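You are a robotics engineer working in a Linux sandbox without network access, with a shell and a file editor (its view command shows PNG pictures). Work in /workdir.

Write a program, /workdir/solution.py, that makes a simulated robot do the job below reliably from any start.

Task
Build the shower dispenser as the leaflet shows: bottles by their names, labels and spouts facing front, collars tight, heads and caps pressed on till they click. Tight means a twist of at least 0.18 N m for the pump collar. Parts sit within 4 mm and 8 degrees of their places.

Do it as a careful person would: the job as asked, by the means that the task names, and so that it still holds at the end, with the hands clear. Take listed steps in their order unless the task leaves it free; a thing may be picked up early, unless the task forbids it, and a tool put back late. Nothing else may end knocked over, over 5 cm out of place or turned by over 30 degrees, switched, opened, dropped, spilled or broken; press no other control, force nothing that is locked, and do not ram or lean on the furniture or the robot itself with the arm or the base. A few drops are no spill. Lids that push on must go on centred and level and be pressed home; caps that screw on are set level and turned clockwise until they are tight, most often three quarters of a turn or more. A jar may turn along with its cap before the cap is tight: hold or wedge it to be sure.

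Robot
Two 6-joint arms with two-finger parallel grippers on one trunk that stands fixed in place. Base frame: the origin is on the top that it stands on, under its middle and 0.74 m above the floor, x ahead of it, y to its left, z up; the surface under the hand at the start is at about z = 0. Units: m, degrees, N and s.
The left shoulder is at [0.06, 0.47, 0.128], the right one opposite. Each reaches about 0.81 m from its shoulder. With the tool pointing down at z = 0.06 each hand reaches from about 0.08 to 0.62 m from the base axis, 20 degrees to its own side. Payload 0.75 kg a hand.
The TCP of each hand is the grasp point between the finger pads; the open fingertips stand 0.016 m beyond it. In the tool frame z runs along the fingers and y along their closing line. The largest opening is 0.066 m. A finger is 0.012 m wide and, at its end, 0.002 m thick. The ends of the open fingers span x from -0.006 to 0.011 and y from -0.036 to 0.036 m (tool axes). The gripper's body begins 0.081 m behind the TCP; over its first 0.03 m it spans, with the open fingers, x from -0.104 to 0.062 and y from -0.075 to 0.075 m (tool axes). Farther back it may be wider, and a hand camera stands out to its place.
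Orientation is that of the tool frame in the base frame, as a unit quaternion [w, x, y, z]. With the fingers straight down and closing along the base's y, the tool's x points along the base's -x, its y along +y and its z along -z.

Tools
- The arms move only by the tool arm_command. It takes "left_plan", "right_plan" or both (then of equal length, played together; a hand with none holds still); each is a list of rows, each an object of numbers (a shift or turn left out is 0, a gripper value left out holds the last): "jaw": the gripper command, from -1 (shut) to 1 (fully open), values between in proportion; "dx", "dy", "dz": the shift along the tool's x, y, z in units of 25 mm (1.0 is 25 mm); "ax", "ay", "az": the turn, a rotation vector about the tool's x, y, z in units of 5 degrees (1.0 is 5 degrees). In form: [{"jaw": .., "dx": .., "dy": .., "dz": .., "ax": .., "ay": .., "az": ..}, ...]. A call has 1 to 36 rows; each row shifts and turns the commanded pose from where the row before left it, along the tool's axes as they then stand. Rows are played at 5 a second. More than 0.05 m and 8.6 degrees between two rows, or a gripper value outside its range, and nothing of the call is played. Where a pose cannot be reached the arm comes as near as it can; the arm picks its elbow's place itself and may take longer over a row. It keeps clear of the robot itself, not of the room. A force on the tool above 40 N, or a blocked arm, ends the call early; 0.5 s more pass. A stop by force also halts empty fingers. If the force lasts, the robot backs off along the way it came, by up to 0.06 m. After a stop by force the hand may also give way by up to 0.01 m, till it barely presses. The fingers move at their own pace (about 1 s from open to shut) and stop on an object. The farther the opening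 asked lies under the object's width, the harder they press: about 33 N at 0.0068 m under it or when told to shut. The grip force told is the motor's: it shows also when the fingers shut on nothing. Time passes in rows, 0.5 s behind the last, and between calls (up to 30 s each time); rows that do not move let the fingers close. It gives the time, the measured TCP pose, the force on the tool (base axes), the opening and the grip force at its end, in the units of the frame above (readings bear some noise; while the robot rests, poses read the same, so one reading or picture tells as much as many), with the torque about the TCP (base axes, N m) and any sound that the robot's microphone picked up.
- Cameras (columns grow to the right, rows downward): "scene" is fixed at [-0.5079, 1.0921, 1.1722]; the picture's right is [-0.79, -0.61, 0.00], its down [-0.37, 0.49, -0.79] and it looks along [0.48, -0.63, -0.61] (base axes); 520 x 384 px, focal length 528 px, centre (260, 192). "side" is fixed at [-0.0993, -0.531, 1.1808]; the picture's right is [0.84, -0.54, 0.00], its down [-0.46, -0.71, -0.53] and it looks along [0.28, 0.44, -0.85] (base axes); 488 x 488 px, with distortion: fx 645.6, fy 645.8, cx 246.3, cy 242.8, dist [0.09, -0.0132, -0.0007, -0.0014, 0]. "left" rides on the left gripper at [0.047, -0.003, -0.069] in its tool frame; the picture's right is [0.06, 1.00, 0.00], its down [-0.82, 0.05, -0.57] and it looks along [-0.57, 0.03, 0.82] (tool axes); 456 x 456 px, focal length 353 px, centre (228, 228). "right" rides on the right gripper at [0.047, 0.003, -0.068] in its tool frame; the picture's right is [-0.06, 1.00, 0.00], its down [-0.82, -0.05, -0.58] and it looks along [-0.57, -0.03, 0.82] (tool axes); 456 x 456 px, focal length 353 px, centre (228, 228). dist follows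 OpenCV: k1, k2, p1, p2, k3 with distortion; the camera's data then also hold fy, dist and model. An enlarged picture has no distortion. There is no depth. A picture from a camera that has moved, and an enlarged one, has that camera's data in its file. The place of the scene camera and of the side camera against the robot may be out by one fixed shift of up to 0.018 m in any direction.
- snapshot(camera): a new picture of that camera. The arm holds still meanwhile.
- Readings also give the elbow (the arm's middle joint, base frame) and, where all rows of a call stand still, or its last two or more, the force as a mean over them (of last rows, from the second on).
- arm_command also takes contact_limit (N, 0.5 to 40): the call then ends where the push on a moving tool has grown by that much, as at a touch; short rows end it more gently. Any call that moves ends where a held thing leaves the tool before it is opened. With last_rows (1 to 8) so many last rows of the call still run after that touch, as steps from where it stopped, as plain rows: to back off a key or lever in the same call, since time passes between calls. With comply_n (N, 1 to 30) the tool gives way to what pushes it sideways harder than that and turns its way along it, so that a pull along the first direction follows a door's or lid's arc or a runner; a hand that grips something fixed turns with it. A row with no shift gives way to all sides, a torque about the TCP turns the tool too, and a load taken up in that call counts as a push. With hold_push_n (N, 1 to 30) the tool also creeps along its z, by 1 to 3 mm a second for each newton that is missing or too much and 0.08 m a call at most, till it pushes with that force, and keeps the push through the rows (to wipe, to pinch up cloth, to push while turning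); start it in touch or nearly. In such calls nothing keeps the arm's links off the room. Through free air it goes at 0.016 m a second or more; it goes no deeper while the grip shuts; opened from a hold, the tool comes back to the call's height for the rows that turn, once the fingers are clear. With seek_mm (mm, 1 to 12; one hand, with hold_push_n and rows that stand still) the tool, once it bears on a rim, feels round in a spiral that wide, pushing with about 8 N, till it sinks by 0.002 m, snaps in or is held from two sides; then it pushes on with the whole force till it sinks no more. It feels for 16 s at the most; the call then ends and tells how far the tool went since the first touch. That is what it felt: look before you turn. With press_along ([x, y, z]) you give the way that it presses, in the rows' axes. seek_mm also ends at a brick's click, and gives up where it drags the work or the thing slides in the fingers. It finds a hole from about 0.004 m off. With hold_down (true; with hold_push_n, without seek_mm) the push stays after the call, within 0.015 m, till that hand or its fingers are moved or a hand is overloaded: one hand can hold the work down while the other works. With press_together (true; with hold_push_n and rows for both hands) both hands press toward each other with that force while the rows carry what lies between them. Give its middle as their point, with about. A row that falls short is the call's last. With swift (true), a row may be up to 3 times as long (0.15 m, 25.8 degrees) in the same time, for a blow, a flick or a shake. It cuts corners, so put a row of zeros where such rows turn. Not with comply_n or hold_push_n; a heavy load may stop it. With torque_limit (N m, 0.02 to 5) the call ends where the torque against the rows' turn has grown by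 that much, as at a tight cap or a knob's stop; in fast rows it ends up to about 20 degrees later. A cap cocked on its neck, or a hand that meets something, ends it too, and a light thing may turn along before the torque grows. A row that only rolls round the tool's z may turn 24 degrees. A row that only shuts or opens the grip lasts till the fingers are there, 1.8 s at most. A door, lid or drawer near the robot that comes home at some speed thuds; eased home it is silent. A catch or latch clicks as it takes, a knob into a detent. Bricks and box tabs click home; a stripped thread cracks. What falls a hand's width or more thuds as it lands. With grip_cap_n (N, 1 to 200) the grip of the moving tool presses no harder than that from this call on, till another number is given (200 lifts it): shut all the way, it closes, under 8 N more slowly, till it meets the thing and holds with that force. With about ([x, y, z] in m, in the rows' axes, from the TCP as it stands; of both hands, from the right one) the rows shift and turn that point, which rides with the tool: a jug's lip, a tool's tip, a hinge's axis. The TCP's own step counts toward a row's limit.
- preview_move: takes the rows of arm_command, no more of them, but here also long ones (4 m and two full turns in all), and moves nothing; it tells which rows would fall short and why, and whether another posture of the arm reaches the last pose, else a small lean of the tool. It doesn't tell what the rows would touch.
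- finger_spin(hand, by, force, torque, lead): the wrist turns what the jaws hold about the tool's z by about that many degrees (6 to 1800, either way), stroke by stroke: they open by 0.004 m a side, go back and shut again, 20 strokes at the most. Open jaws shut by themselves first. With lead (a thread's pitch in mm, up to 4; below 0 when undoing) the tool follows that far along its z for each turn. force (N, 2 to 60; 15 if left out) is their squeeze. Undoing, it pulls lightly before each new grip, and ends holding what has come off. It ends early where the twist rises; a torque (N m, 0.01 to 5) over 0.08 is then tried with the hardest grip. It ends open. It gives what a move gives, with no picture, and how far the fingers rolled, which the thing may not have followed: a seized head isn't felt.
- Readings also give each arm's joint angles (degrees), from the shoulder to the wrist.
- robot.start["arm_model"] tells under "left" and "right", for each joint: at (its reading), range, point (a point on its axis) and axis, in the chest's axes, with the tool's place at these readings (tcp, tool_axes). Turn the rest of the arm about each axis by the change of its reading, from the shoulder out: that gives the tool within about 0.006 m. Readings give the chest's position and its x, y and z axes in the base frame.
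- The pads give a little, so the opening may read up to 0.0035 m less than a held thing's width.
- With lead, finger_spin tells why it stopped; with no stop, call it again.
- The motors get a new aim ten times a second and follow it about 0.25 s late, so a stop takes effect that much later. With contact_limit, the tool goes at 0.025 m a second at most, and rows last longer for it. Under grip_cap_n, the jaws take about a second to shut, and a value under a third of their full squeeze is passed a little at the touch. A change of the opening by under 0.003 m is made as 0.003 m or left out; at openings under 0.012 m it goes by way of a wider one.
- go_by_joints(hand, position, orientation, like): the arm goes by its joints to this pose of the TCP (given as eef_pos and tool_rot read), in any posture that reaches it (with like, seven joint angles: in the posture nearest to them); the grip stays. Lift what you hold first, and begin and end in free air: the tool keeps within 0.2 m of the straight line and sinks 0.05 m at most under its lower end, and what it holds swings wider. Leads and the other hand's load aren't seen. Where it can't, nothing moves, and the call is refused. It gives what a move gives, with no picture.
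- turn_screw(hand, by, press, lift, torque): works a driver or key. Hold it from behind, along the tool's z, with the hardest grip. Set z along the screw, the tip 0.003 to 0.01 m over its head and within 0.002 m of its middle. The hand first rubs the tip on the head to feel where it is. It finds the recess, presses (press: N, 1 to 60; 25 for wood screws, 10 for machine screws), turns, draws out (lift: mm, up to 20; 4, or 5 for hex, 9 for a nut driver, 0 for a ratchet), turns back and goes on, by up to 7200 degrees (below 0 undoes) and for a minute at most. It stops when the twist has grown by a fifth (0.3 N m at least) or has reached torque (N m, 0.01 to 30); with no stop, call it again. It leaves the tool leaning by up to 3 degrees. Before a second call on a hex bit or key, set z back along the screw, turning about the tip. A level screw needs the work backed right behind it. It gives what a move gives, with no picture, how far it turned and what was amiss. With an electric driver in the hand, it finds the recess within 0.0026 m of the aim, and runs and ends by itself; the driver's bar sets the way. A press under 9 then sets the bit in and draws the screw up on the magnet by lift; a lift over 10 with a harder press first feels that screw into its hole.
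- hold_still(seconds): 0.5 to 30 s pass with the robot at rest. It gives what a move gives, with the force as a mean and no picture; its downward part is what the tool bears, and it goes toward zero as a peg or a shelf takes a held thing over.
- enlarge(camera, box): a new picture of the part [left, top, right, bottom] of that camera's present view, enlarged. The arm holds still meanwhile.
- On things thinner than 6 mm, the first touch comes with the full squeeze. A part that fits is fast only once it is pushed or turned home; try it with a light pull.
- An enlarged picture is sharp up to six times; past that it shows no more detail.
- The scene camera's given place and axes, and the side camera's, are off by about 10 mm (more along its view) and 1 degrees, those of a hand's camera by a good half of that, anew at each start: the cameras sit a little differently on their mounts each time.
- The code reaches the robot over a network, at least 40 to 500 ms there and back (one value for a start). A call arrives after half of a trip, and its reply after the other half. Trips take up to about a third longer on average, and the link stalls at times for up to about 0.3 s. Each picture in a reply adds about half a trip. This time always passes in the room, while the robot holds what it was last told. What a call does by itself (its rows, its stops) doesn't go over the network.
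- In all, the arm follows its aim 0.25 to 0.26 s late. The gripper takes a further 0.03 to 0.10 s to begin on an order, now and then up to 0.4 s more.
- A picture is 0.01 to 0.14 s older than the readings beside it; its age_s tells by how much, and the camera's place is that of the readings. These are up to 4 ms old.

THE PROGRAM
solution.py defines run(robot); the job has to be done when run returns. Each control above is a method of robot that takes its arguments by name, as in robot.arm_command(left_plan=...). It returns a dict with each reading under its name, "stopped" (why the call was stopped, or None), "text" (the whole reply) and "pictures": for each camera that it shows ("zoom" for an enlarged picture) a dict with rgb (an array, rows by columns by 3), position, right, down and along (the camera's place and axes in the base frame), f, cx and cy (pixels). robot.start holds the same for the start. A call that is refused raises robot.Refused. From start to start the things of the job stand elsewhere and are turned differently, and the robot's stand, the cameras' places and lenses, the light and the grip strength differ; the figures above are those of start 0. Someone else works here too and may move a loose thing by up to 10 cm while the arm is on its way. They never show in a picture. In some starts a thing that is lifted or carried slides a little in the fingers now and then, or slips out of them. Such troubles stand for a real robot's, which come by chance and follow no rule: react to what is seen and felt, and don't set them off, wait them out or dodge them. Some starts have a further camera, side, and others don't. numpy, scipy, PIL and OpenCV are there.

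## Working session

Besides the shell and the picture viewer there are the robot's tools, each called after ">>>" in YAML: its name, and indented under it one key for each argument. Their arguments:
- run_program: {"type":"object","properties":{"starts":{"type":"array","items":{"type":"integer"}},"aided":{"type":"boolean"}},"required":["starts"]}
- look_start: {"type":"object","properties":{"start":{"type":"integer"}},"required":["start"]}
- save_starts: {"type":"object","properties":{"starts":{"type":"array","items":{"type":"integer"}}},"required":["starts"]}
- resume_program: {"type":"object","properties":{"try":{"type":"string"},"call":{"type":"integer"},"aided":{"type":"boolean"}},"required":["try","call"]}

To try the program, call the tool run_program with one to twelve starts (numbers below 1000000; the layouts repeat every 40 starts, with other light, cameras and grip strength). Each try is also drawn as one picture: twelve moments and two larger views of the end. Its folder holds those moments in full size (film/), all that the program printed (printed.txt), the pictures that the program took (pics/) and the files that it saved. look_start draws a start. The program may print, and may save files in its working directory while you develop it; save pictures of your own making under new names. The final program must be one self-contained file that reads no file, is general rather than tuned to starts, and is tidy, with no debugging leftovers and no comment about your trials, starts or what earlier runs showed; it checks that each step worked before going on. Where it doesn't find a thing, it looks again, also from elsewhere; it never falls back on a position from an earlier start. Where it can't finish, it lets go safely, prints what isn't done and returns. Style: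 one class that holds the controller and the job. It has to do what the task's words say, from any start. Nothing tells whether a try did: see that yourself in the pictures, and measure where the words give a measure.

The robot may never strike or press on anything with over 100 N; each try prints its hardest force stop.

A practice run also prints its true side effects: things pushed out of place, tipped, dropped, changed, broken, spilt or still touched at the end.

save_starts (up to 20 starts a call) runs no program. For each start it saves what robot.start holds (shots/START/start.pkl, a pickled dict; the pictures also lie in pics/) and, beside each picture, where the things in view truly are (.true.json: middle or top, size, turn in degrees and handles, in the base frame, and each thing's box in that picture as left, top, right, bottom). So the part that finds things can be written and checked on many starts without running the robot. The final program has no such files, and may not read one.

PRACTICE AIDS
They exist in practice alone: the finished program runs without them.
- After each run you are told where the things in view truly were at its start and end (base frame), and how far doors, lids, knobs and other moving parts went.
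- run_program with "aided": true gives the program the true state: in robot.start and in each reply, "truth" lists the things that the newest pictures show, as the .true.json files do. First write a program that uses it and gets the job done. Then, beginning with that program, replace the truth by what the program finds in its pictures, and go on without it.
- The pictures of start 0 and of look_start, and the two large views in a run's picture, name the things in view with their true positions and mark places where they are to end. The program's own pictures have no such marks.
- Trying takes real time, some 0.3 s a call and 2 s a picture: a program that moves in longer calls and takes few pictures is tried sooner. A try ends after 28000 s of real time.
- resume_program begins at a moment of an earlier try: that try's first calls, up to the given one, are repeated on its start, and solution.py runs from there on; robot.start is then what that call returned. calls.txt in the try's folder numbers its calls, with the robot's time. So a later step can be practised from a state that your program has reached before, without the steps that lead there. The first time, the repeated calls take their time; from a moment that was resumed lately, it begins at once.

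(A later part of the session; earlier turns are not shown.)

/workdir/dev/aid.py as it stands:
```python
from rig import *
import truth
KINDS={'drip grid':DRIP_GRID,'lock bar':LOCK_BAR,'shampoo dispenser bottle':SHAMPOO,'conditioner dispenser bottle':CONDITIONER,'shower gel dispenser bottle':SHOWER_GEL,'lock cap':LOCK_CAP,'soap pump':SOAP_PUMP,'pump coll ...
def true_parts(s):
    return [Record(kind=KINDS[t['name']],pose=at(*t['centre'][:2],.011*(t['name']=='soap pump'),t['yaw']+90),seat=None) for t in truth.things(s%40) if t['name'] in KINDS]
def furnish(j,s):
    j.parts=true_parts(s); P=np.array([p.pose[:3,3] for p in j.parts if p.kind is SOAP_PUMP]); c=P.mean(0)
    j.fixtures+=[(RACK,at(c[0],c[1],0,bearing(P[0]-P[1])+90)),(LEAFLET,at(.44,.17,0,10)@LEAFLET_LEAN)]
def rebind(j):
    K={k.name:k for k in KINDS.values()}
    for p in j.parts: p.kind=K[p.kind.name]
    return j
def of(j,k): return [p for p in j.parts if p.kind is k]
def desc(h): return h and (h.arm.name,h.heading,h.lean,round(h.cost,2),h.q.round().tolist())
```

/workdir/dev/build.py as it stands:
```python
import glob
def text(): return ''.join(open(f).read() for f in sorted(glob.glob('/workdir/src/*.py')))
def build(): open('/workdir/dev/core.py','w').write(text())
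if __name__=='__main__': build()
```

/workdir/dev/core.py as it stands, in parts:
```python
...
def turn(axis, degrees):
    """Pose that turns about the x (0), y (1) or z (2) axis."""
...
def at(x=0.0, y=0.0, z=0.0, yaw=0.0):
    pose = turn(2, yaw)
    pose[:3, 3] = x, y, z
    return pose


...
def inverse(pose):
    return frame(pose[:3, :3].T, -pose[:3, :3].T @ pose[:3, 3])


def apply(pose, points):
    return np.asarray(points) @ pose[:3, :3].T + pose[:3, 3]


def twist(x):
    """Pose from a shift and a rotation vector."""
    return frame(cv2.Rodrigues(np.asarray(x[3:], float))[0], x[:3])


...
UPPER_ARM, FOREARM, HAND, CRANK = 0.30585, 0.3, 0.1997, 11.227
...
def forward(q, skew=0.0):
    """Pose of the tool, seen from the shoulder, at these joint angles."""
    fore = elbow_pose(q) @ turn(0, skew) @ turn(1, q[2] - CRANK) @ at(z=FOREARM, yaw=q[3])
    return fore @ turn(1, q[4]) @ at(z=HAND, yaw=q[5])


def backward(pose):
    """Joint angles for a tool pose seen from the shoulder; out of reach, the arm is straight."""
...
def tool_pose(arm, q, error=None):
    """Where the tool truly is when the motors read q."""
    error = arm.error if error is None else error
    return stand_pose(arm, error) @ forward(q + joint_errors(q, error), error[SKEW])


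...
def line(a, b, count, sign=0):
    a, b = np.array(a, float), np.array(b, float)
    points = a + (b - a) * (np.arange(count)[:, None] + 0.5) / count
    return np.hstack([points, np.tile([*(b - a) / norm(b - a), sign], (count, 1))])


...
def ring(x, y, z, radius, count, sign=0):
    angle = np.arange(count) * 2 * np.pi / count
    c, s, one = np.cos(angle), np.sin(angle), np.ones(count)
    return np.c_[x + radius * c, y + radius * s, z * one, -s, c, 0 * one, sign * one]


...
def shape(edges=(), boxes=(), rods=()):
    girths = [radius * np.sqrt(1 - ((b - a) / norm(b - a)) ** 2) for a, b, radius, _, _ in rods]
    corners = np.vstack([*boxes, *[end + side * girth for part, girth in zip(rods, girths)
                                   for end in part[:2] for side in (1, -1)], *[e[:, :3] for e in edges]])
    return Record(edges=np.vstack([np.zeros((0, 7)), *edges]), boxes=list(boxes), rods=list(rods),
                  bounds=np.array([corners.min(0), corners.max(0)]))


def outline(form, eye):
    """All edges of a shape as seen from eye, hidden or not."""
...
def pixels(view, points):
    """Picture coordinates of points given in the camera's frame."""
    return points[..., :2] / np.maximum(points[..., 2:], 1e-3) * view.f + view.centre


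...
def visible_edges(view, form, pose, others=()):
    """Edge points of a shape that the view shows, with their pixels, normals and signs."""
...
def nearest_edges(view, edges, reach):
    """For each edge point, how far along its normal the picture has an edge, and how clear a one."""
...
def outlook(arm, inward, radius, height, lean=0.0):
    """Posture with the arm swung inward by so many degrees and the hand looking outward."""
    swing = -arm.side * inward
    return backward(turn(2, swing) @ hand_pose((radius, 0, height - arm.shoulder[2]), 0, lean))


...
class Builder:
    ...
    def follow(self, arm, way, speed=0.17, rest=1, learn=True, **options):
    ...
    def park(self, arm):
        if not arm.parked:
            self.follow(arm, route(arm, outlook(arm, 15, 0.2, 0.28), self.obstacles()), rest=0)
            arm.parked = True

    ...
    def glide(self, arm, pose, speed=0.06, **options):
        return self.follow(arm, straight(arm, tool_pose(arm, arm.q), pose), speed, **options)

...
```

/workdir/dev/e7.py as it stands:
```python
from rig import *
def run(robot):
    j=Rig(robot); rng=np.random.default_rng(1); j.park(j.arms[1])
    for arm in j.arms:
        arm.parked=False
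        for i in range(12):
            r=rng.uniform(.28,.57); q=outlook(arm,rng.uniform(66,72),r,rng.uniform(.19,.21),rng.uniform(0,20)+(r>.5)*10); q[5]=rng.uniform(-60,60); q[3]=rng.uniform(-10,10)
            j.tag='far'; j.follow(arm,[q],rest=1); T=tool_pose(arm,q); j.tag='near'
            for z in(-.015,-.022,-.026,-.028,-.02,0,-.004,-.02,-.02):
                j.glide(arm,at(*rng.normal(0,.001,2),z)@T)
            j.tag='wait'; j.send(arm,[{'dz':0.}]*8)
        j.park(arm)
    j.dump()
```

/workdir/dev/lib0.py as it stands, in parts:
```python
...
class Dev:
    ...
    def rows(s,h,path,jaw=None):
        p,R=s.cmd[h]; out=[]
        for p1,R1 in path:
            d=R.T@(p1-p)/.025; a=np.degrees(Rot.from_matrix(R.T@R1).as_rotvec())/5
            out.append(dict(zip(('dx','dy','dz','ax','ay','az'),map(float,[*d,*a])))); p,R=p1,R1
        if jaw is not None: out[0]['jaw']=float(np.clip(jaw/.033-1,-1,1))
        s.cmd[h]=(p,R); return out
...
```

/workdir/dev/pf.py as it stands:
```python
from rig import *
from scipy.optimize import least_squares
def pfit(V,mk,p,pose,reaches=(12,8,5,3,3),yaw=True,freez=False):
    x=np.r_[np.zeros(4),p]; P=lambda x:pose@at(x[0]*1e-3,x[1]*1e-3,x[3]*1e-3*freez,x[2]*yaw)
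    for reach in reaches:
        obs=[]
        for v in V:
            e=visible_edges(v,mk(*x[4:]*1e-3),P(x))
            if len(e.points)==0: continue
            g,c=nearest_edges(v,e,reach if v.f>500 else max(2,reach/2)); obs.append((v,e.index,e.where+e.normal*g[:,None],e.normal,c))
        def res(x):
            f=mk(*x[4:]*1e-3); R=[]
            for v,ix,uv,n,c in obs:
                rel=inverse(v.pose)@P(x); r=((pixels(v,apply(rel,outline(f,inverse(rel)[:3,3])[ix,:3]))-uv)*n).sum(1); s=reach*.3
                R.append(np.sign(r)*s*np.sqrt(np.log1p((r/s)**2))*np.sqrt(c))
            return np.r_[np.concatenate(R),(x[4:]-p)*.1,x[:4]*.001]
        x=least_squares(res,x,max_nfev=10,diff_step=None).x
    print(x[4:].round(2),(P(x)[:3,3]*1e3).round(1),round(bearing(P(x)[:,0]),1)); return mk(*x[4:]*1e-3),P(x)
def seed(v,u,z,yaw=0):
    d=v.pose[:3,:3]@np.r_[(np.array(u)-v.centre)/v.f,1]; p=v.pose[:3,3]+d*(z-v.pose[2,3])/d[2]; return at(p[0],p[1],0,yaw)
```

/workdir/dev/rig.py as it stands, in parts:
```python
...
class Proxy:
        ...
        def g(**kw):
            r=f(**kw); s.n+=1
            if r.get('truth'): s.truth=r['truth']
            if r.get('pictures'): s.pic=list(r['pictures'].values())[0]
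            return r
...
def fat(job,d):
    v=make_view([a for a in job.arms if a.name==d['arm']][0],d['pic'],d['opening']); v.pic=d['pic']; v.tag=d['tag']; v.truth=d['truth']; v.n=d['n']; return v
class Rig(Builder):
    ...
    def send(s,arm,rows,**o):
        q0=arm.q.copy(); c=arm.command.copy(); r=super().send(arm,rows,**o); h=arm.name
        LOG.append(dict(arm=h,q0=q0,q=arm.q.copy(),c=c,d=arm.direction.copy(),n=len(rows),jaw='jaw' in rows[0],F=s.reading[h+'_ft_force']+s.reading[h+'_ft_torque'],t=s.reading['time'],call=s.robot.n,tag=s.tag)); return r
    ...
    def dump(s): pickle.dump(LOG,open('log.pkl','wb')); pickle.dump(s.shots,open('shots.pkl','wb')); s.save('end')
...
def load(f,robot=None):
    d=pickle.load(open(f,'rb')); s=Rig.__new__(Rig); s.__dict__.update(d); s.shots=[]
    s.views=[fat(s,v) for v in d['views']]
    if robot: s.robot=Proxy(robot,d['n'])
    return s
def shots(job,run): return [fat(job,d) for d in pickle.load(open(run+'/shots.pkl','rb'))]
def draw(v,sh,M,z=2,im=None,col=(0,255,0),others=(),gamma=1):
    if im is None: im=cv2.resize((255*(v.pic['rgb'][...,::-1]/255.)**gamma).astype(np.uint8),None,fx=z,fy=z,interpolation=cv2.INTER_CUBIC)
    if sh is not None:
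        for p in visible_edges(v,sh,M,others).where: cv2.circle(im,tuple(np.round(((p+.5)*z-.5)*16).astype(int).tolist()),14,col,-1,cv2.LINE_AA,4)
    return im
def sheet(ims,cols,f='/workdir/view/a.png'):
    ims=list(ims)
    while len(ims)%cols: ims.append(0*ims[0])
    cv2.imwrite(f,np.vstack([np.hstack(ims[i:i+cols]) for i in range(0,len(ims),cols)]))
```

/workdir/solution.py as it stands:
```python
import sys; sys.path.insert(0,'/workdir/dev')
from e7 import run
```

```bash
cd /workdir/dev; cat > f3.py <<'E'
from rig import *
from scipy.optimize import least_squares
for s in(0,1,3,4):
  L=pickle.load(open(f'../runs/016_start{s}/log.pkl','rb')); j=load(f'../runs/016_start{s}/end.ck')
  for arm in j.arms:
    D=[l for l in L if l['arm']==arm.name]
    Q=np.array([l['q'] for l in D]); M=Q-np.array([l['q0'] for l in D]); C=np.array([l['c'] for l in D]); d=np.sign(M); ok=abs(M)>.2
    u=np.sin(np.radians(Q[:,1]+CRANK)); f=np.sin(np.radians(Q[:,1]+Q[:,2])); h=np.sin(np.radians(Q[:,1]+Q[:,2]+Q[:,4])); FC=[forward(c) for c in C]; g=u+.6*f
    def res(x):
        E=twist(x[:6]*.01); R=np.array([backward(E@c) for c in FC])-Q-d*x[6:12]; R[:,1]-=x[12]*g+x[13]*u*d[:,1]; R[:,2]-=x[14]*(f+.2*h); R[:,4]-=x[15]*h; return np.r_[(R*ok).ravel(),x[:6]*.01]
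    o=least_squares(res,np.zeros(16)); R=o.fun[:-6].reshape(-1,6)
    print(s,arm.name[0],'E',(o.x[:6]*.01*U).round(1),'F',o.x[6:12].round(2),'sag,fu',o.x[12:].round(2),'res',np.sqrt((R**2).sum(0)/ok.sum(0)).round(2))
    if s==0 and arm.name=='left':
        for i in range(11,34): print(D[i]['tag'][0],D[i]['n'],'dc',(C[i]-C[i-1]).round(2),'dq',M[i].round(2),'c-q',(C[i]-Q[i]).round(2))
E
python3 f3.py
```

```text
0 l E [-0.  -1.2 -0.1 -0.9 -0.7  0.1] F [0.13 0.77 0.41 0.06 0.24 0.08] sag,fu [-1.03  0.48 -0.42 -0.16] res [0.11 0.16 0.25 0.16 0.23 0.18]
f 8 dc [  1.2   29.63 -50.65  11.19  24.26 -18.51] dq [  1.22  29.69 -50.23  10.63  24.63 -17.84] c-q [ 0.29  0.74 -0.61 -0.06  0.13  0.1 ]
n 4 dc [-0.04 -2.47  5.32  0.54 -4.54 -1.1 ] dq [-0.   -0.26  4.59  0.75 -4.23 -1.18] c-q [ 0.25 -1.47  0.12 -0.27 -0.19  0.17]
n 3 dc [-0.6  -0.4   0.77 -0.12 -0.98 -0.31] dq [-0.29 -0.04  0.22 -0.11 -0.6  -0.1 ] c-q [-0.06 -1.83  0.67 -0.29 -0.58 -0.04]
n 3 dc [ 0.79 -0.38  1.36 -0.09 -1.22  0.04] dq [ 0.37 -0.66  1.78  0.15 -1.52 -0.23] c-q [ 0.36 -1.55  0.24 -0.53 -0.28  0.24]
n 3 dc [-0.49  1.82 -0.89 -0.18  0.05  0.03] dq [-0.24 -0.02 -0.49 -0.09 -0.08 -0.06] c-q [ 0.11  0.28 -0.15 -0.61 -0.15  0.33]
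n 3 dc [-0.11  0.16 -0.87 -0.07  1.83  0.1 ] dq [-0.02  0.08 -0.9  -0.31  1.86  0.06] c-q [ 0.02  0.36 -0.13 -0.38 -0.18  0.37]
n 4 dc [ 0.05  1.2  -5.7   0.07  4.16  1.14] dq [-0.02  1.4  -6.19 -0.07  4.64  1.12] c-q [ 0.09  0.16  0.37 -0.24 -0.66  0.39]
n 3 dc [ 0.03 -2.15  2.81  0.18 -1.96 -0.61] dq [-0.03 -0.04  2.35  0.13 -1.96 -0.13] c-q [ 0.15 -1.95  0.83 -0.19 -0.66 -0.09]
n 3 dc [ 0.03 -1.15  3.66  0.15 -2.97 -0.87] dq [-0.05 -1.37  4.    0.3  -3.17 -1.15] c-q [ 0.24 -1.72  0.48 -0.34 -0.47  0.19]
n 3 dc [ 0.56  1.69 -1.05 -0.18  0.22  0.6 ] dq [ 0.57 -0.04  0.03 -0.04 -0.15  0.45] c-q [ 0.23  0.   -0.6  -0.48 -0.1   0.34]
w 8 dc [0. 0. 0. 0. 0. 0.] dq [-0.01  0.03 -0.1   0.1   0.01 -0.01] c-q [ 0.24 -0.02 -0.5  -0.57 -0.11  0.35]
f 10 dc [ -1.31 -48.86  58.57  -3.75 -10.56   4.36] dq [ -1.46 -48.45  57.98  -3.55 -10.52   3.75] c-q [ 0.39 -0.43  0.09 -0.77 -0.16  0.96]
n 4 dc [ 0.84  2.6   2.78 -0.   -2.95  0.24] dq [ 0.88  1.11  2.74 -0.48 -2.98  0.86] c-q [ 0.36  1.07  0.13 -0.29 -0.13  0.34]
n 3 dc [-0.87  0.31  1.2   0.73 -1.33 -1.11] dq [-0.65  0.19  1.33  1.   -1.33 -1.23] c-q [ 0.14  1.18 -0.   -0.56 -0.13  0.47]
n 3 dc [ 0.57  0.73  0.09 -0.52 -0.84  0.29] dq [ 0.4   0.73  0.1  -0.76 -0.72  0.65] c-q [ 0.31  1.18 -0.01 -0.32 -0.25  0.1 ]
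n 3 dc [-0.52 -1.57  0.54  0.53 -0.5  -0.38] dq [-0.18 -0.06  0.51  0.18 -0.74 -0.53] c-q [-0.03 -0.32  0.01  0.03 -0.    0.25]
n 3 dc [ 0.43 -0.2  -2.05  0.11  2.14  0.59] dq [ 0.01 -0.26 -1.39  0.46  1.95  0.19] c-q [ 0.39 -0.27 -0.65 -0.32  0.18  0.65]
n 4 dc [-0.5  -0.84 -3.11 -0.63  3.8   0.46] dq [-0.32 -0.68 -3.16 -0.46  3.63  0.44] c-q [ 0.2  -0.43 -0.6  -0.49  0.35  0.67]
n 3 dc [ 0.67 -0.04  1.3  -0.04 -0.97  0.07] dq [ 0.32 -0.15  0.62 -0.   -0.41  0.28] c-q [ 0.55 -0.32  0.08 -0.52 -0.21  0.46]
n 4 dc [ 0.1   2.43  2.34  0.09 -3.39 -0.66] dq [ 0.21  1.22  2.17 -0.08 -3.09 -0.46] c-q [ 0.44  0.89  0.25 -0.35 -0.51  0.27]
n 3 dc [-0.01 -2.14  0.67  0.14 -0.27  0.12] dq [ 0.09 -1.03  0.85  0.02 -0.57  0.1 ] c-q [ 0.34 -0.22  0.08 -0.23 -0.21  0.29]
w 8 dc [0. 0. 0. 0. 0. 0.] dq [ 0.02 -0.05  0.08 -0.   -0.04  0.02] c-q [ 0.32 -0.18 -0.   -0.23 -0.17  0.27]
f 11 dc [  2.15  49.19 -67.71   2.44  25.32  58.35] dq [  2.06  48.32 -67.42   2.51  25.23  58.15] c-q [ 0.41  0.69 -0.29 -0.3  -0.08  0.48]
0 r E [ 1.3  1.4 -1.9  0.8 -0.8 -0. ] F [0.16 0.86 0.46 0.06 0.17 0.14] sag,fu [-1.14  0.48 -0.44 -0.43] res [0.13 0.23 0.24 0.2  0.21 0.26]
1 l E [ 1.1 -0.4  0.1  0.1 -0.9  0.2] F [0.12 0.78 0.49 0.   0.24 0.07] sag,fu [-1.01  0.53 -0.45 -0.04] res [0.12 0.14 0.26 0.14 0.22 0.18]
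1 r E [ 1.4  0.3 -0.3  0.2 -0.6  0.1] F [0.13 0.74 0.41 0.05 0.11 0.06] sag,fu [-1.13  0.52 -0.29 -0.6 ] res [0.13 0.13 0.2  0.17 0.19 0.24]
3 l E [ 0.5 -1.3 -1.7 -1.2 -0.8  0. ] F [0.14 0.87 0.42 0.06 0.17 0.15] sag,fu [-1.08  0.42 -0.37 -0.45] res [0.13 0.29 0.28 0.16 0.23 0.17]
3 r E [ 2.1  1.7 -0.3  0.7 -0.8  0. ] F [0.15 0.78 0.43 0.07 0.16 0.12] sag,fu [-1.02  0.47 -0.56 -0.43] res [0.13 0.14 0.18 0.17 0.2  0.2 ]
4 l E [ 0.2 -0.5  0.8 -0.5 -0.6  0.1] F [0.15 0.78 0.37 0.07 0.25 0.17] sag,fu [-1.12  0.56 -0.34  0.22] res [0.11 0.13 0.26 0.19 0.22 0.22]
4 r E [ 0.7  1.1 -1.3  1.  -0.7  0. ] F [0.11 0.82 0.43 0.08 0.23 0.08] sag,fu [-1.11  0.51 -0.33 -0.4 ] res [0.11 0.13 0.17 0.15 0.18 0.24]
```

```bash
cd /workdir/dev; cat > e8.py <<'E'
from rig import *
def run(robot):
    j=Rig(robot); j.park(j.arms[1]); arm=j.arms[0]; send=j.send
    for mode,extra in dict(plain=[],spin=[{'az':.3},{'az':-.3}],spin4=[{'az':.8},{'az':-.8}],spin2x=[{'az':.15},{'az':-.3},{'az':.15}],z=[{'dz':-.1},{'dz':.1}]).items():
        rng=np.random.default_rng(1); j.send=lambda a,rows,**o:send(a,rows[:-1]+extra+rows[-1:],**o)
        for i in range(6):
            r=rng.uniform(.35,.55); q=outlook(arm,rng.uniform(66,72),r,rng.uniform(.19,.21),rng.uniform(0,20)+(r>.5)*10); q[5]=rng.uniform(-60,60); q[3]=rng.uniform(-10,10)
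            j.tag=mode; j.follow(arm,[q],rest=1); T=tool_pose(arm,q)
            for z in(-.015,-.022,-.026,-.028,-.02,0,-.004,-.02,-.02):
                j.glide(arm,at(*rng.normal(0,.002,2),z)@T@twist(np.r_[0,0,0,rng.normal(0,.005,3)]))
    j.dump()
E
sed -i 's/e7/e8/' ../solution.py
cat > f4.py <<'E'
from rig import *
from scipy.optimize import least_squares
L=pickle.load(open(glob.glob(f'../runs/{sys.argv[1]}*/log.pkl')[0],'rb'))
for mode in dict.fromkeys(l['tag'] for l in L if l['tag']):
    D=[l for l in L if l['tag']==mode]
    Q=np.array([l['q'] for l in D]); M=Q-np.array([l['q0'] for l in D]); C=np.array([l['c'] for l in D]); d=np.sign(M); ok=abs(M)>.2
    u=np.sin(np.radians(Q[:,1]+CRANK)); f=np.sin(np.radians(Q[:,1]+Q[:,2])); h=np.sin(np.radians(Q[:,1]+Q[:,2]+Q[:,4])); FC=[forward(c) for c in C]; g=u+.6*f
    def res(x):
        E=twist(x[:6]*.01); R=np.array([backward(E@c) for c in FC])-Q-d*x[6:12]; R[:,1]-=x[12]*g+x[13]*u*d[:,1]; R[:,2]-=x[14]*(f+.2*h); R[:,4]-=x[15]*h; return np.r_[(R*ok).ravel(),x[:6]*.01,x[12:]*.05]
    o=least_squares(res,np.zeros(16)); R=o.fun[:-10].reshape(-1,6)
    print(mode,'E',(o.x[:6]*.01*U).round(1),'F',o.x[6:12].round(2),'sag,fu',o.x[12:].round(2),'res',np.sqrt((R**2).sum(0)/ok.sum(0)).round(2))
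E
```

```text
(no output)
```

>>> run_program:
  starts: [0]
  aided: true

```text
start 0: the program crashed; ended at 544 s after 301 calls; force stops 0; side effects: none; picture: runs/017_start0/film.png
truly, at the start (base frame, m): lock bar middle [0.311, 0.341, 0.004], turned -95.0 degrees; drip grid middle [0.186, 0.314, 0.007], turned -82.0 degrees; shampoo dispenser bottle middle [0.391, 0.299, 0.056], turned 84.0 degrees; soap pump middle [0.478, -0.16, 0.074], turned -100.0 degrees; conditioner dispenser bottle middle [0.422, 0.369, 0.056], turned 12.0 degrees; soap pump middle [0.469, -0.21, 0.074], turned -100.0 degrees; shower gel dispenser bottle middle [0.393, 0.166, 0.056], turned -171.0 degrees; soap pump middle [0.46, -0.259, 0.074], turned -100.0 degrees; pump collar middle [0.313, -0.155, 0.008], turned -59.0 degrees; pump head middle [0.244, -0.125, 0.009], turned -80.0 degrees; pump collar middle [0.376, -0.187, 0.008], turned -70.0 degrees; pump head middle [0.107, -0.215, 0.009], turned -121.0 degrees; pump collar middle [0.336, -0.307, 0.008], turned -54.0 degrees; pump head middle [0.203, -0.206, 0.009], turned -59.0 degrees; lock cap middle [0.147, 0.095, 0.008], turned -50.0 degrees; lock cap middle [0.157, -0.034, 0.008], turned -61.0 degrees
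truly, at the end (base frame, m): lock bar middle [0.311, 0.341, 0.004], turned -95.0 degrees; drip grid middle [0.186, 0.314, 0.007], turned -82.0 degrees; shampoo dispenser bottle middle [0.391, 0.299, 0.056], turned 84.0 degrees; soap pump middle [0.478, -0.16, 0.074], turned -100.0 degrees; conditioner dispenser bottle middle [0.422, 0.369, 0.056], turned 12.0 degrees; soap pump middle [0.469, -0.21, 0.074], turned -100.0 degrees; shower gel dispenser bottle middle [0.393, 0.166, 0.056], turned -171.0 degrees; soap pump middle [0.46, -0.259, 0.074], turned -100.0 degrees; pump collar middle [0.313, -0.155, 0.008], turned -59.0 degrees; pump head middle [0.244, -0.125, 0.009], turned -80.0 degrees; pump collar middle [0.376, -0.187, 0.008], turned -70.0 degrees; pump head middle [0.107, -0.215, 0.009], turned -121.0 degrees; pump collar middle [0.336, -0.307, 0.008], turned -54.0 degrees; pump head middle [0.203, -0.206, 0.009], turned -59.0 degrees; lock cap middle [0.147, 0.095, 0.008], turned -50.0 degrees; lock cap middle [0.157, -0.034, 0.008], turned -61.0 degrees
Traceback (most recent call last):
  File "/workdir/dev/e8.py", line 11, in run
    j.dump()
    ~~~~~~^^
  File "/workdir/dev/rig.py", line 38, in dump
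    def dump(s): pickle.dump(LOG,open('log.pkl','wb')); pickle.dump(s.shots,open('shots.pkl','wb')); s.save('end')
                                                                                                     ~~~~~~^^^^^^^
  File "/workdir/dev/rig.py", line 37, in save
    pickle.dump(d,open(name+'.ck','wb')); print('CHECKPOINT',name,'call',s.robot.n,'t',s.reading['time'])
    ~~~~~~~~~~~^^^^^^^^^^^^^^^^^^^^^^^^^
AttributeError: Can't get local object 'run.<locals>.<lambda>'
```

```bash
cd /workdir/dev; python3 f4.py 017
```

```text
plain E [ 0.4 -0.4 -1.  -0.9 -0.7  0. ] F [0.13 0.73 0.43 0.11 0.22 0.16] sag,fu [-1.19  0.53 -0.07 -0.58] res [0.1  0.14 0.2  0.17 0.24 0.17]
spin E [ 2.3 -2.1 -1.6 -0.9 -0.8 -0.2] F [ 0.09  0.65  0.28  0.    0.1  -0.03] sag,fu [-0.8   0.51 -0.51 -0.31] res [0.07 0.12 0.17 0.12 0.15 0.19]
spin4 E [ 2.2 -1.5 -0.5 -0.9 -0.8 -0.2] F [0.09 0.61 0.31 0.04 0.11 0.04] sag,fu [-1.03  0.69 -0.43  0.36] res [0.08 0.1  0.15 0.13 0.13 0.19]
spin2x E [-0.6 -2.4 -0.6 -0.9 -0.7  0.3] F [ 0.07  0.65  0.27  0.04  0.09 -0.03] sag,fu [-1.09  0.46 -0.3  -0.06] res [0.08 0.09 0.13 0.12 0.14 0.14]
z E [-0.1 -0.4  2.  -0.5 -0.7  0.1] F [0.1  0.62 0.28 0.11 0.09 0.1 ] sag,fu [-1.01  0.76 -0.06  0.18] res [0.09 0.12 0.21 0.16 0.23 0.19]
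```

```bash
cd /workdir/dev; python3 - <<'E'
s=open('e8.py').read()
a=s.index('dict(plain'); b=s.index('.items()')
s=s[:a]+"{f'{a}x{n}':[{'az':float(x)} for x in np.diff([0]+[a,-a]*n+[0])] for a,n in((.15,2),(.15,4),(.3,2),(.08,4))}"+s[b:]
s=s.replace('    j.dump()','    del j.send; j.dump()')
open('e8.py','w').write(s)
E
```

```text
(no output)
```

>>> run_program:
  starts: [0]
  aided: true

```text
start 0: the program ran to its end; ended at 685 s after 241 calls; force stops 0; side effects: none; picture: runs/018_start0/film.png
truly, at the start (base frame, m): lock bar middle [0.311, 0.341, 0.004], turned -95.0 degrees; drip grid middle [0.186, 0.314, 0.007], turned -82.0 degrees; shampoo dispenser bottle middle [0.391, 0.299, 0.056], turned 84.0 degrees; soap pump middle [0.478, -0.16, 0.074], turned -100.0 degrees; conditioner dispenser bottle middle [0.422, 0.369, 0.056], turned 12.0 degrees; soap pump middle [0.469, -0.21, 0.074], turned -100.0 degrees; shower gel dispenser bottle middle [0.393, 0.166, 0.056], turned -171.0 degrees; soap pump middle [0.46, -0.259, 0.074], turned -100.0 degrees; pump collar middle [0.313, -0.155, 0.008], turned -59.0 degrees; pump head middle [0.244, -0.125, 0.009], turned -80.0 degrees; pump collar middle [0.376, -0.187, 0.008], turned -70.0 degrees; pump head middle [0.107, -0.215, 0.009], turned -121.0 degrees; pump collar middle [0.336, -0.307, 0.008], turned -54.0 degrees; pump head middle [0.203, -0.206, 0.009], turned -59.0 degrees; lock cap middle [0.147, 0.095, 0.008], turned -50.0 degrees; lock cap middle [0.157, -0.034, 0.008], turned -61.0 degrees
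truly, at the end (base frame, m): lock bar middle [0.311, 0.341, 0.004], turned -95.0 degrees; drip grid middle [0.186, 0.314, 0.007], turned -82.0 degrees; shampoo dispenser bottle middle [0.391, 0.299, 0.056], turned 84.0 degrees; soap pump middle [0.478, -0.16, 0.074], turned -100.0 degrees; conditioner dispenser bottle middle [0.422, 0.369, 0.056], turned 12.0 degrees; soap pump middle [0.469, -0.21, 0.074], turned -100.0 degrees; shower gel dispenser bottle middle [0.393, 0.166, 0.056], turned -171.0 degrees; soap pump middle [0.46, -0.259, 0.074], turned -100.0 degrees; pump collar middle [0.313, -0.155, 0.008], turned -59.0 degrees; pump head middle [0.244, -0.125, 0.009], turned -80.0 degrees; pump collar middle [0.376, -0.187, 0.008], turned -70.0 degrees; pump head middle [0.107, -0.215, 0.009], turned -121.0 degrees; pump collar middle [0.336, -0.307, 0.008], turned -54.0 degrees; pump head middle [0.203, -0.206, 0.009], turned -59.0 degrees; lock cap middle [0.147, 0.095, 0.008], turned -50.0 degrees; lock cap middle [0.157, -0.034, 0.008], turned -61.0 degrees
CHECKPOINT end call 241 t 684.6
```

```bash
cd /workdir/dev; python3 f4.py 018
```

```text
0.15x2 E [-1.  -2.   0.1 -0.8 -0.7  0.2] F [ 0.05  0.59  0.24 -0.    0.09 -0.08] sag,fu [-0.89  0.64 -0.44  0.64] res [0.08 0.1  0.17 0.12 0.14 0.16]
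0.15x4 E [-1.  -2.   0.4 -0.7 -0.6  0.2] F [ 0.03  0.58  0.17 -0.01 -0.   -0.02] sag,fu [-0.87  0.57 -0.3  -0.12] res [0.06 0.1  0.17 0.12 0.14 0.15]
0.3x2 E [-2.1 -2.3  0.9 -0.6 -0.6  0.4] F [ 0.04  0.59  0.21 -0.    0.02 -0.06] sag,fu [-0.85  0.6  -0.22  0.09] res [0.07 0.09 0.14 0.09 0.1  0.2 ]
0.08x4 E [-0.2 -2.8  1.3 -0.6 -0.6  0.1] F [ 0.05  0.64  0.18  0.03  0.04 -0.01] sag,fu [-0.88  0.41 -0.31 -0.26] res [0.07 0.11 0.16 0.11 0.13 0.14]
```

```bash
cd /workdir/dev; cat > b4.py <<'E'
from pf import *
run='../runs/015_start0'; j=load(run+'/end.ck'); D=pickle.load(open(run+'/shots.pkl','rb'))
def rsq(half,corner,z):
    flat=half-corner; out=[]
    for yaw in(0,90,180,270):
        e=np.vstack([line((half,-flat,z),(half,flat,z),8),ring(flat,flat,z,corner,16)[1:4]]); R=turn(2,yaw); out.append(np.c_[apply(R,e[:,:3]),apply(R,e[:,3:6]),e[:,6]])
    return np.vstack(out)
def mk(half,corner,h2,c2,z2,h0,z0,ri,ro,rn):
    flat=half-corner; top=.083
    return shape([rsq(h2,c2,z2),rsq(h0,corner,z0),ring(0,0,.112,ri,24),ring(0,0,.112,ro,24)],[box(-half+.001,half-.001,-flat,flat,.002,top),box(-flat,flat,-half+.001,half-.001,.002,top)],
      [rod((0,0,top),(0,0,.09),.011),rod((0,0,.09),(0,0,.108),rn,8),*[rod((x,y,.004),(x,y,top),corner,14) for x in(-flat,flat) for y in(-flat,flat)]])
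V=[];P=[]
for i in(5,6,7,9,10,11,12,14,19,16,15):
    v=fat(j,D[i]); V.append(v); P.append(v.pose@D[i]['marks'][0][1]@turn(2,-12*(i in(15,16))))
p=np.array([23,7,21,7,88,23,1,9.7,11,12.]); x=np.r_[p,np.zeros(6*len(V))]; n=len(p)
pose=lambda x,k:P[k]@twist(x[n+6*k:n+6*k+6]/U)
for reach in(12,8,6,4,3,3):
    obs=[]
    for k,v in enumerate(V):
        e=visible_edges(v,mk(*x[:n]*1e-3),pose(x,k)); g,c=nearest_edges(v,e,reach); obs.append((v,e.index,e.where+e.normal*g[:,None],e.normal,c))
    def res(x):
        f=mk(*x[:n]*1e-3); R=[]
        for k,(v,ix,uv,nn,c) in enumerate(obs):
            rel=inverse(v.pose)@pose(x,k); r=((pixels(v,apply(rel,outline(f,inverse(rel)[:3,3])[ix,:3]))-uv)*nn).sum(1); s=reach*.3
            R.append(np.sign(r)*s*np.sqrt(np.log1p((r/s)**2))*np.sqrt(c)); R.append(pose(x,k)[:2,2]*57*3); R.append([(pose(x,k)[2,3]-{3:.021,7:.021,8:.021}.get(k,0))*1e3*(k not in(2,6))])
        return np.r_[np.concatenate(R),(x[:n]-p)*.1,x[n:]*.01]
    x=least_squares(res,x,max_nfev=5).x
print(x[:n].round(2)); print(x[n:].reshape(-1,6).round(1))
sheet([draw(V[k],mk(*x[:n]*1e-3),pose(x,k),1.3,gamma=.8) for k in(0,1,5,8,9,10)],3)
E
python3 b4.py
```

```text
[23.84  9.89 21.61 11.03 88.65 23.98 -2.04  9.81  9.81 12.28]
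[[ 0.4 -0.7  1.9 -0.6 -0.1  1.4]
 [ 0.   0.3 -0.1  0.3  0.   0.1]
 [ 0.1 -0.  -0.3  0.4 -0.   0.7]
 [ 0.6 -0.2 -0.5  0.  -0.3  2.7]
 [-1.1 -0.6  0.1  0.1  0.5  3.2]
 [-0.7 -0.5  0.3  0.1  0.3  0.5]
 [ 0.9 -0.5  0.2  0.2 -0.5  0.3]
 [ 0.1 -0.2  2.8 -0.1 -0.1 -4.7]
 [ 1.  -2.1  0.5 -1.6 -0.3  0.4]
 [-0.6 -2.3  2.9 -0.4  0.3 -0.2]
 [-1.1 -2.2  0.9 -0.8  0.3 -0.8]]
```

View /workdir/view/a.png

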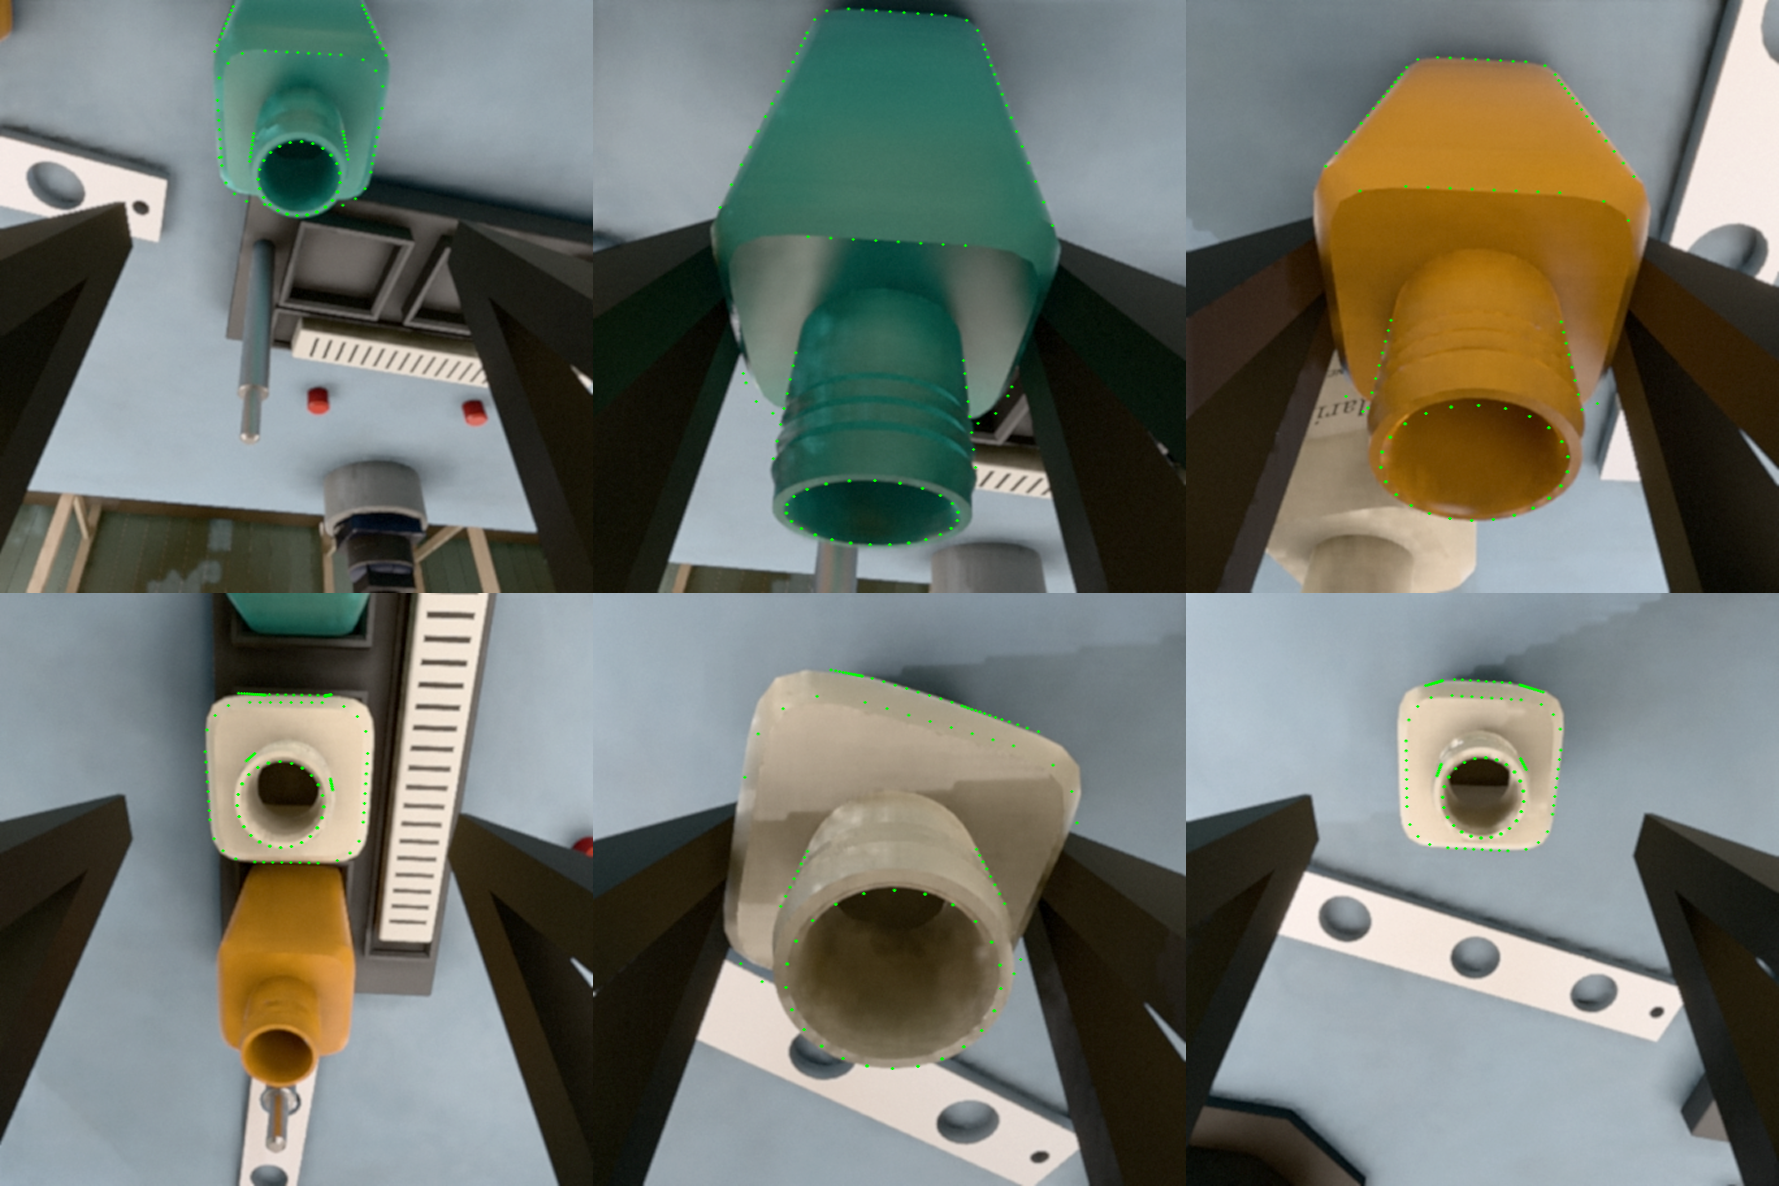

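```bash
cd /workdir/dev; python3 - <<'E'
s=open('b4.py').read()
a=s.index('def mk'); b=s.index('V=[];P=[]')
s=s[:a]+'''def mk(corner,h2,c2,z2,zr,h0,ri,ro,rn):
    half=.023; flat=half-corner; top=.084
    return shape([rsq(h2,c2,z2),rsq(h0,corner,0),ring(0,0,.112,ri,24,-1),ring(0,0,.112,ro,24)],[box(-half,half,-flat,flat,.003,top),box(-flat,flat,-half,half,.003,top),box(-.019,.019,-.019,.019,.003,.087)],
      [rod((0,0,top),(0,0,.09),.011),rod((0,0,.096),(0,0,.108),rn,8),*[rod((x,y,.004),(x,y,top),corner,14) for x in(-flat,flat) for y in(-flat,flat)],
       *[rod(*apply(turn(2,yaw),[(.0202,-flat,zr),(.0202,flat,zr)]),.003,8) for yaw in(0,90,180,270)]])
'''+s[b:]
s=s.replace('[23,7,21,7,88,23,1,9.7,11,12.]','[7,21,7,88,84,22.5,9.6,11,12.]').replace('(12,8,6,4,3,3)','(6,4,3,3,2,2)').replace('*1e3*(k not in(2,6))','*.5e3*(k not in(2,6))').replace('(x[:n]-p)*.1','(x[:n]-p)*1').replace('1.3,gamma','1.1,gamma')
open('b4.py','w').write(s)
E
python3 b4.py
```

```text
[ 8.85 20.71  6.38 88.85 82.79 23.06  9.5  10.97 11.92]
[[-0.2  1.4  1.6  0.1  0.1 -0.6]
 [-0.1  1.8  0.5  0.3  0.1  0.4]
 [-0.   1.4  0.2  0.3  0.   0.3]
 [ 0.1  0.9  2.3 -0.4 -0.1  1.1]
 [-0.9  0.5  0.4  0.2  0.5  1.1]
 [-0.8  0.6  0.3  0.1  0.4  2.8]
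 [-0.1  1.1  0.3  0.3  0.1 -0.2]
 [-0.   1.1  2.3  0.1 -0.  -0.3]
 [ 0.4  0.4  1.2  0.3 -0.3 -0. ]
 [-0.2 -1.5  0.5 -0.6  0.2  2.5]
 [ 0.5 -2.9  4.6 -0.6 -0.3  0.2]]
```

View /workdir/view/a.png

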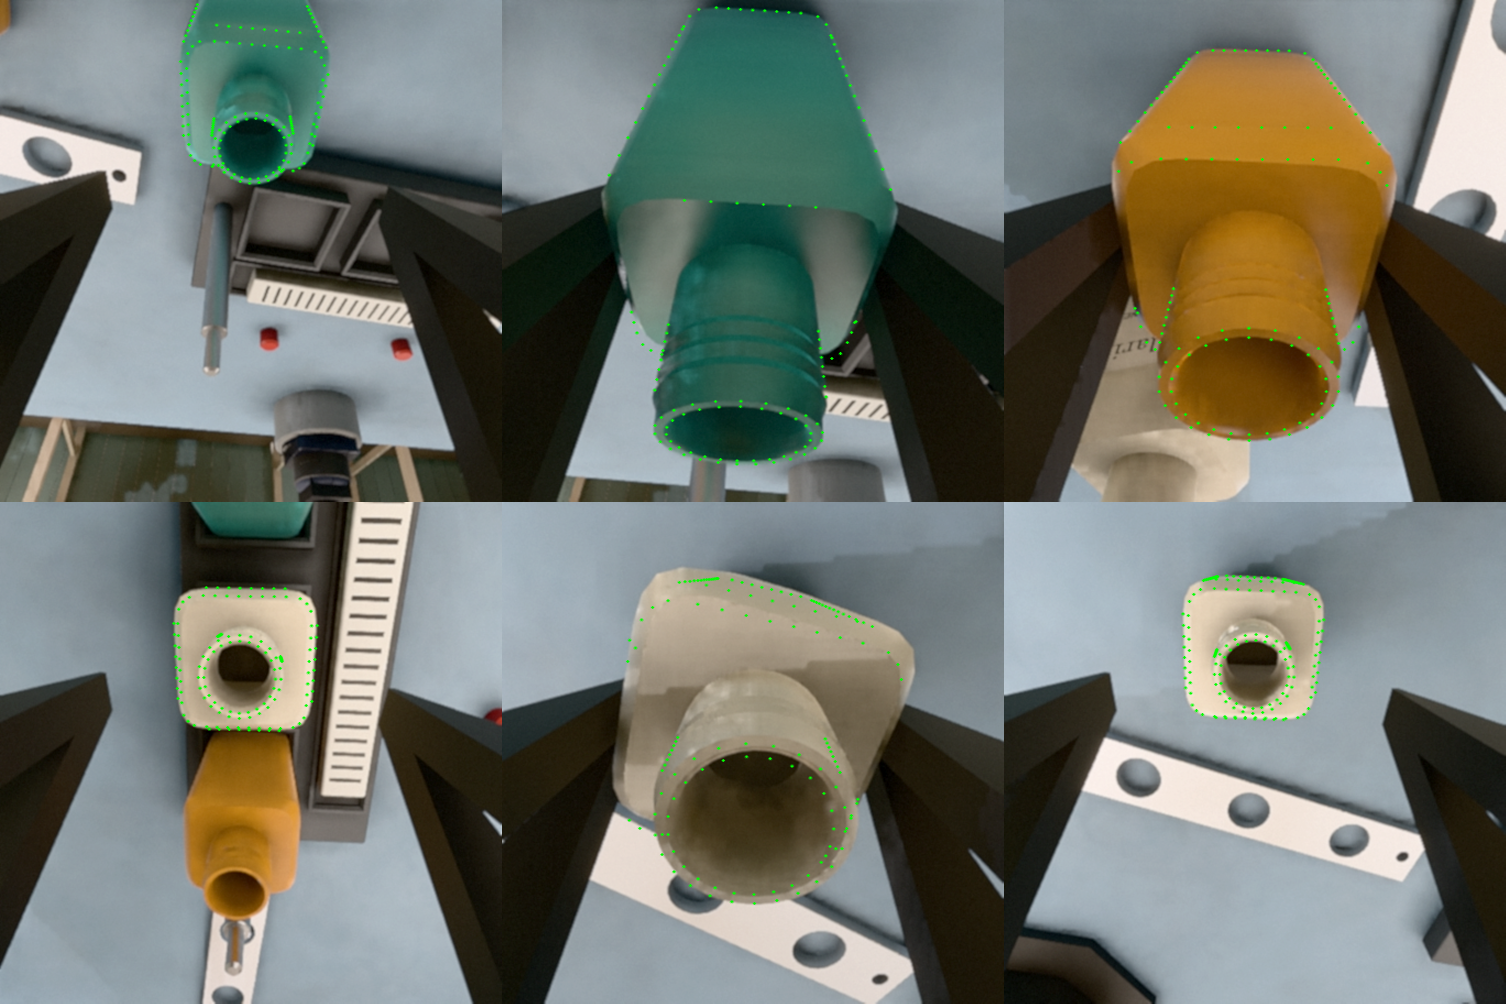

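```bash
cd /workdir/dev; python3 - <<'E'
s=open('b4.py').read()
s=s.replace('[7,21,7,88,84,22.5,9.6,11,12.]','[8.5,19.5,8,86,80,23,9.5,11,12.]').replace('top=.084','top=.079').replace('-.019,.019,-.019,.019,.003,.087','-.017,.017,-.017,.017,.003,.083').replace('(6,4,3,3,2,2)','(10,8,6,4,3,3,2,2)').replace('(.0202,','(.0199,')
s=s.replace('box(-half,half,-flat,flat,.003,top),box(-flat,flat,-half,half,.003,top)','box(-half-.0002,half+.0002,-flat,flat,.003,zr),box(-flat,flat,-half-.0002,half+.0002,.003,zr)')
s=s.replace("for k in(0,1,5,8,9,10)],3)","for k in(1,5,9)],3)").replace('1.1,gamma','1.2,gamma')
s=s.replace("v=fat(j,D[i]); V","v=fat(j,D[i]); v.free=cv2.dilate(v.free,np.ones((25,25),np.uint8)); V")
open('b4.py','w').write(s)
E
python3 b4.py
```

```text
[10.68 19.72  8.56 88.7  81.1  22.76  9.27  9.3  11.62]
[[ 0.   2.7  4.   0.1 -0.1  0.5]
 [ 0.2  3.1  0.9  0.3 -0.1  0.7]
 [ 0.1  2.9  0.6  0.5 -0.   1.1]
 [ 0.2  2.4  3.7 -0.  -0.1  0.1]
 [-0.9  1.3  3.5  0.   0.6  0.6]
 [-0.8  1.5  1.9 -0.   0.3  0.2]
 [ 1.   1.4  1.9 -0.2 -0.6  0.7]
 [ 0.   2.   6.4  0.1 -0.1 -0.2]
 [ 0.3 -1.   4.9 -0.6 -0.3  0.1]
 [-0.1 -3.4  4.7 -0.2  0.2 -1.8]
 [-0.2 -0.7  1.2  0.   0.2 12.7]]
```

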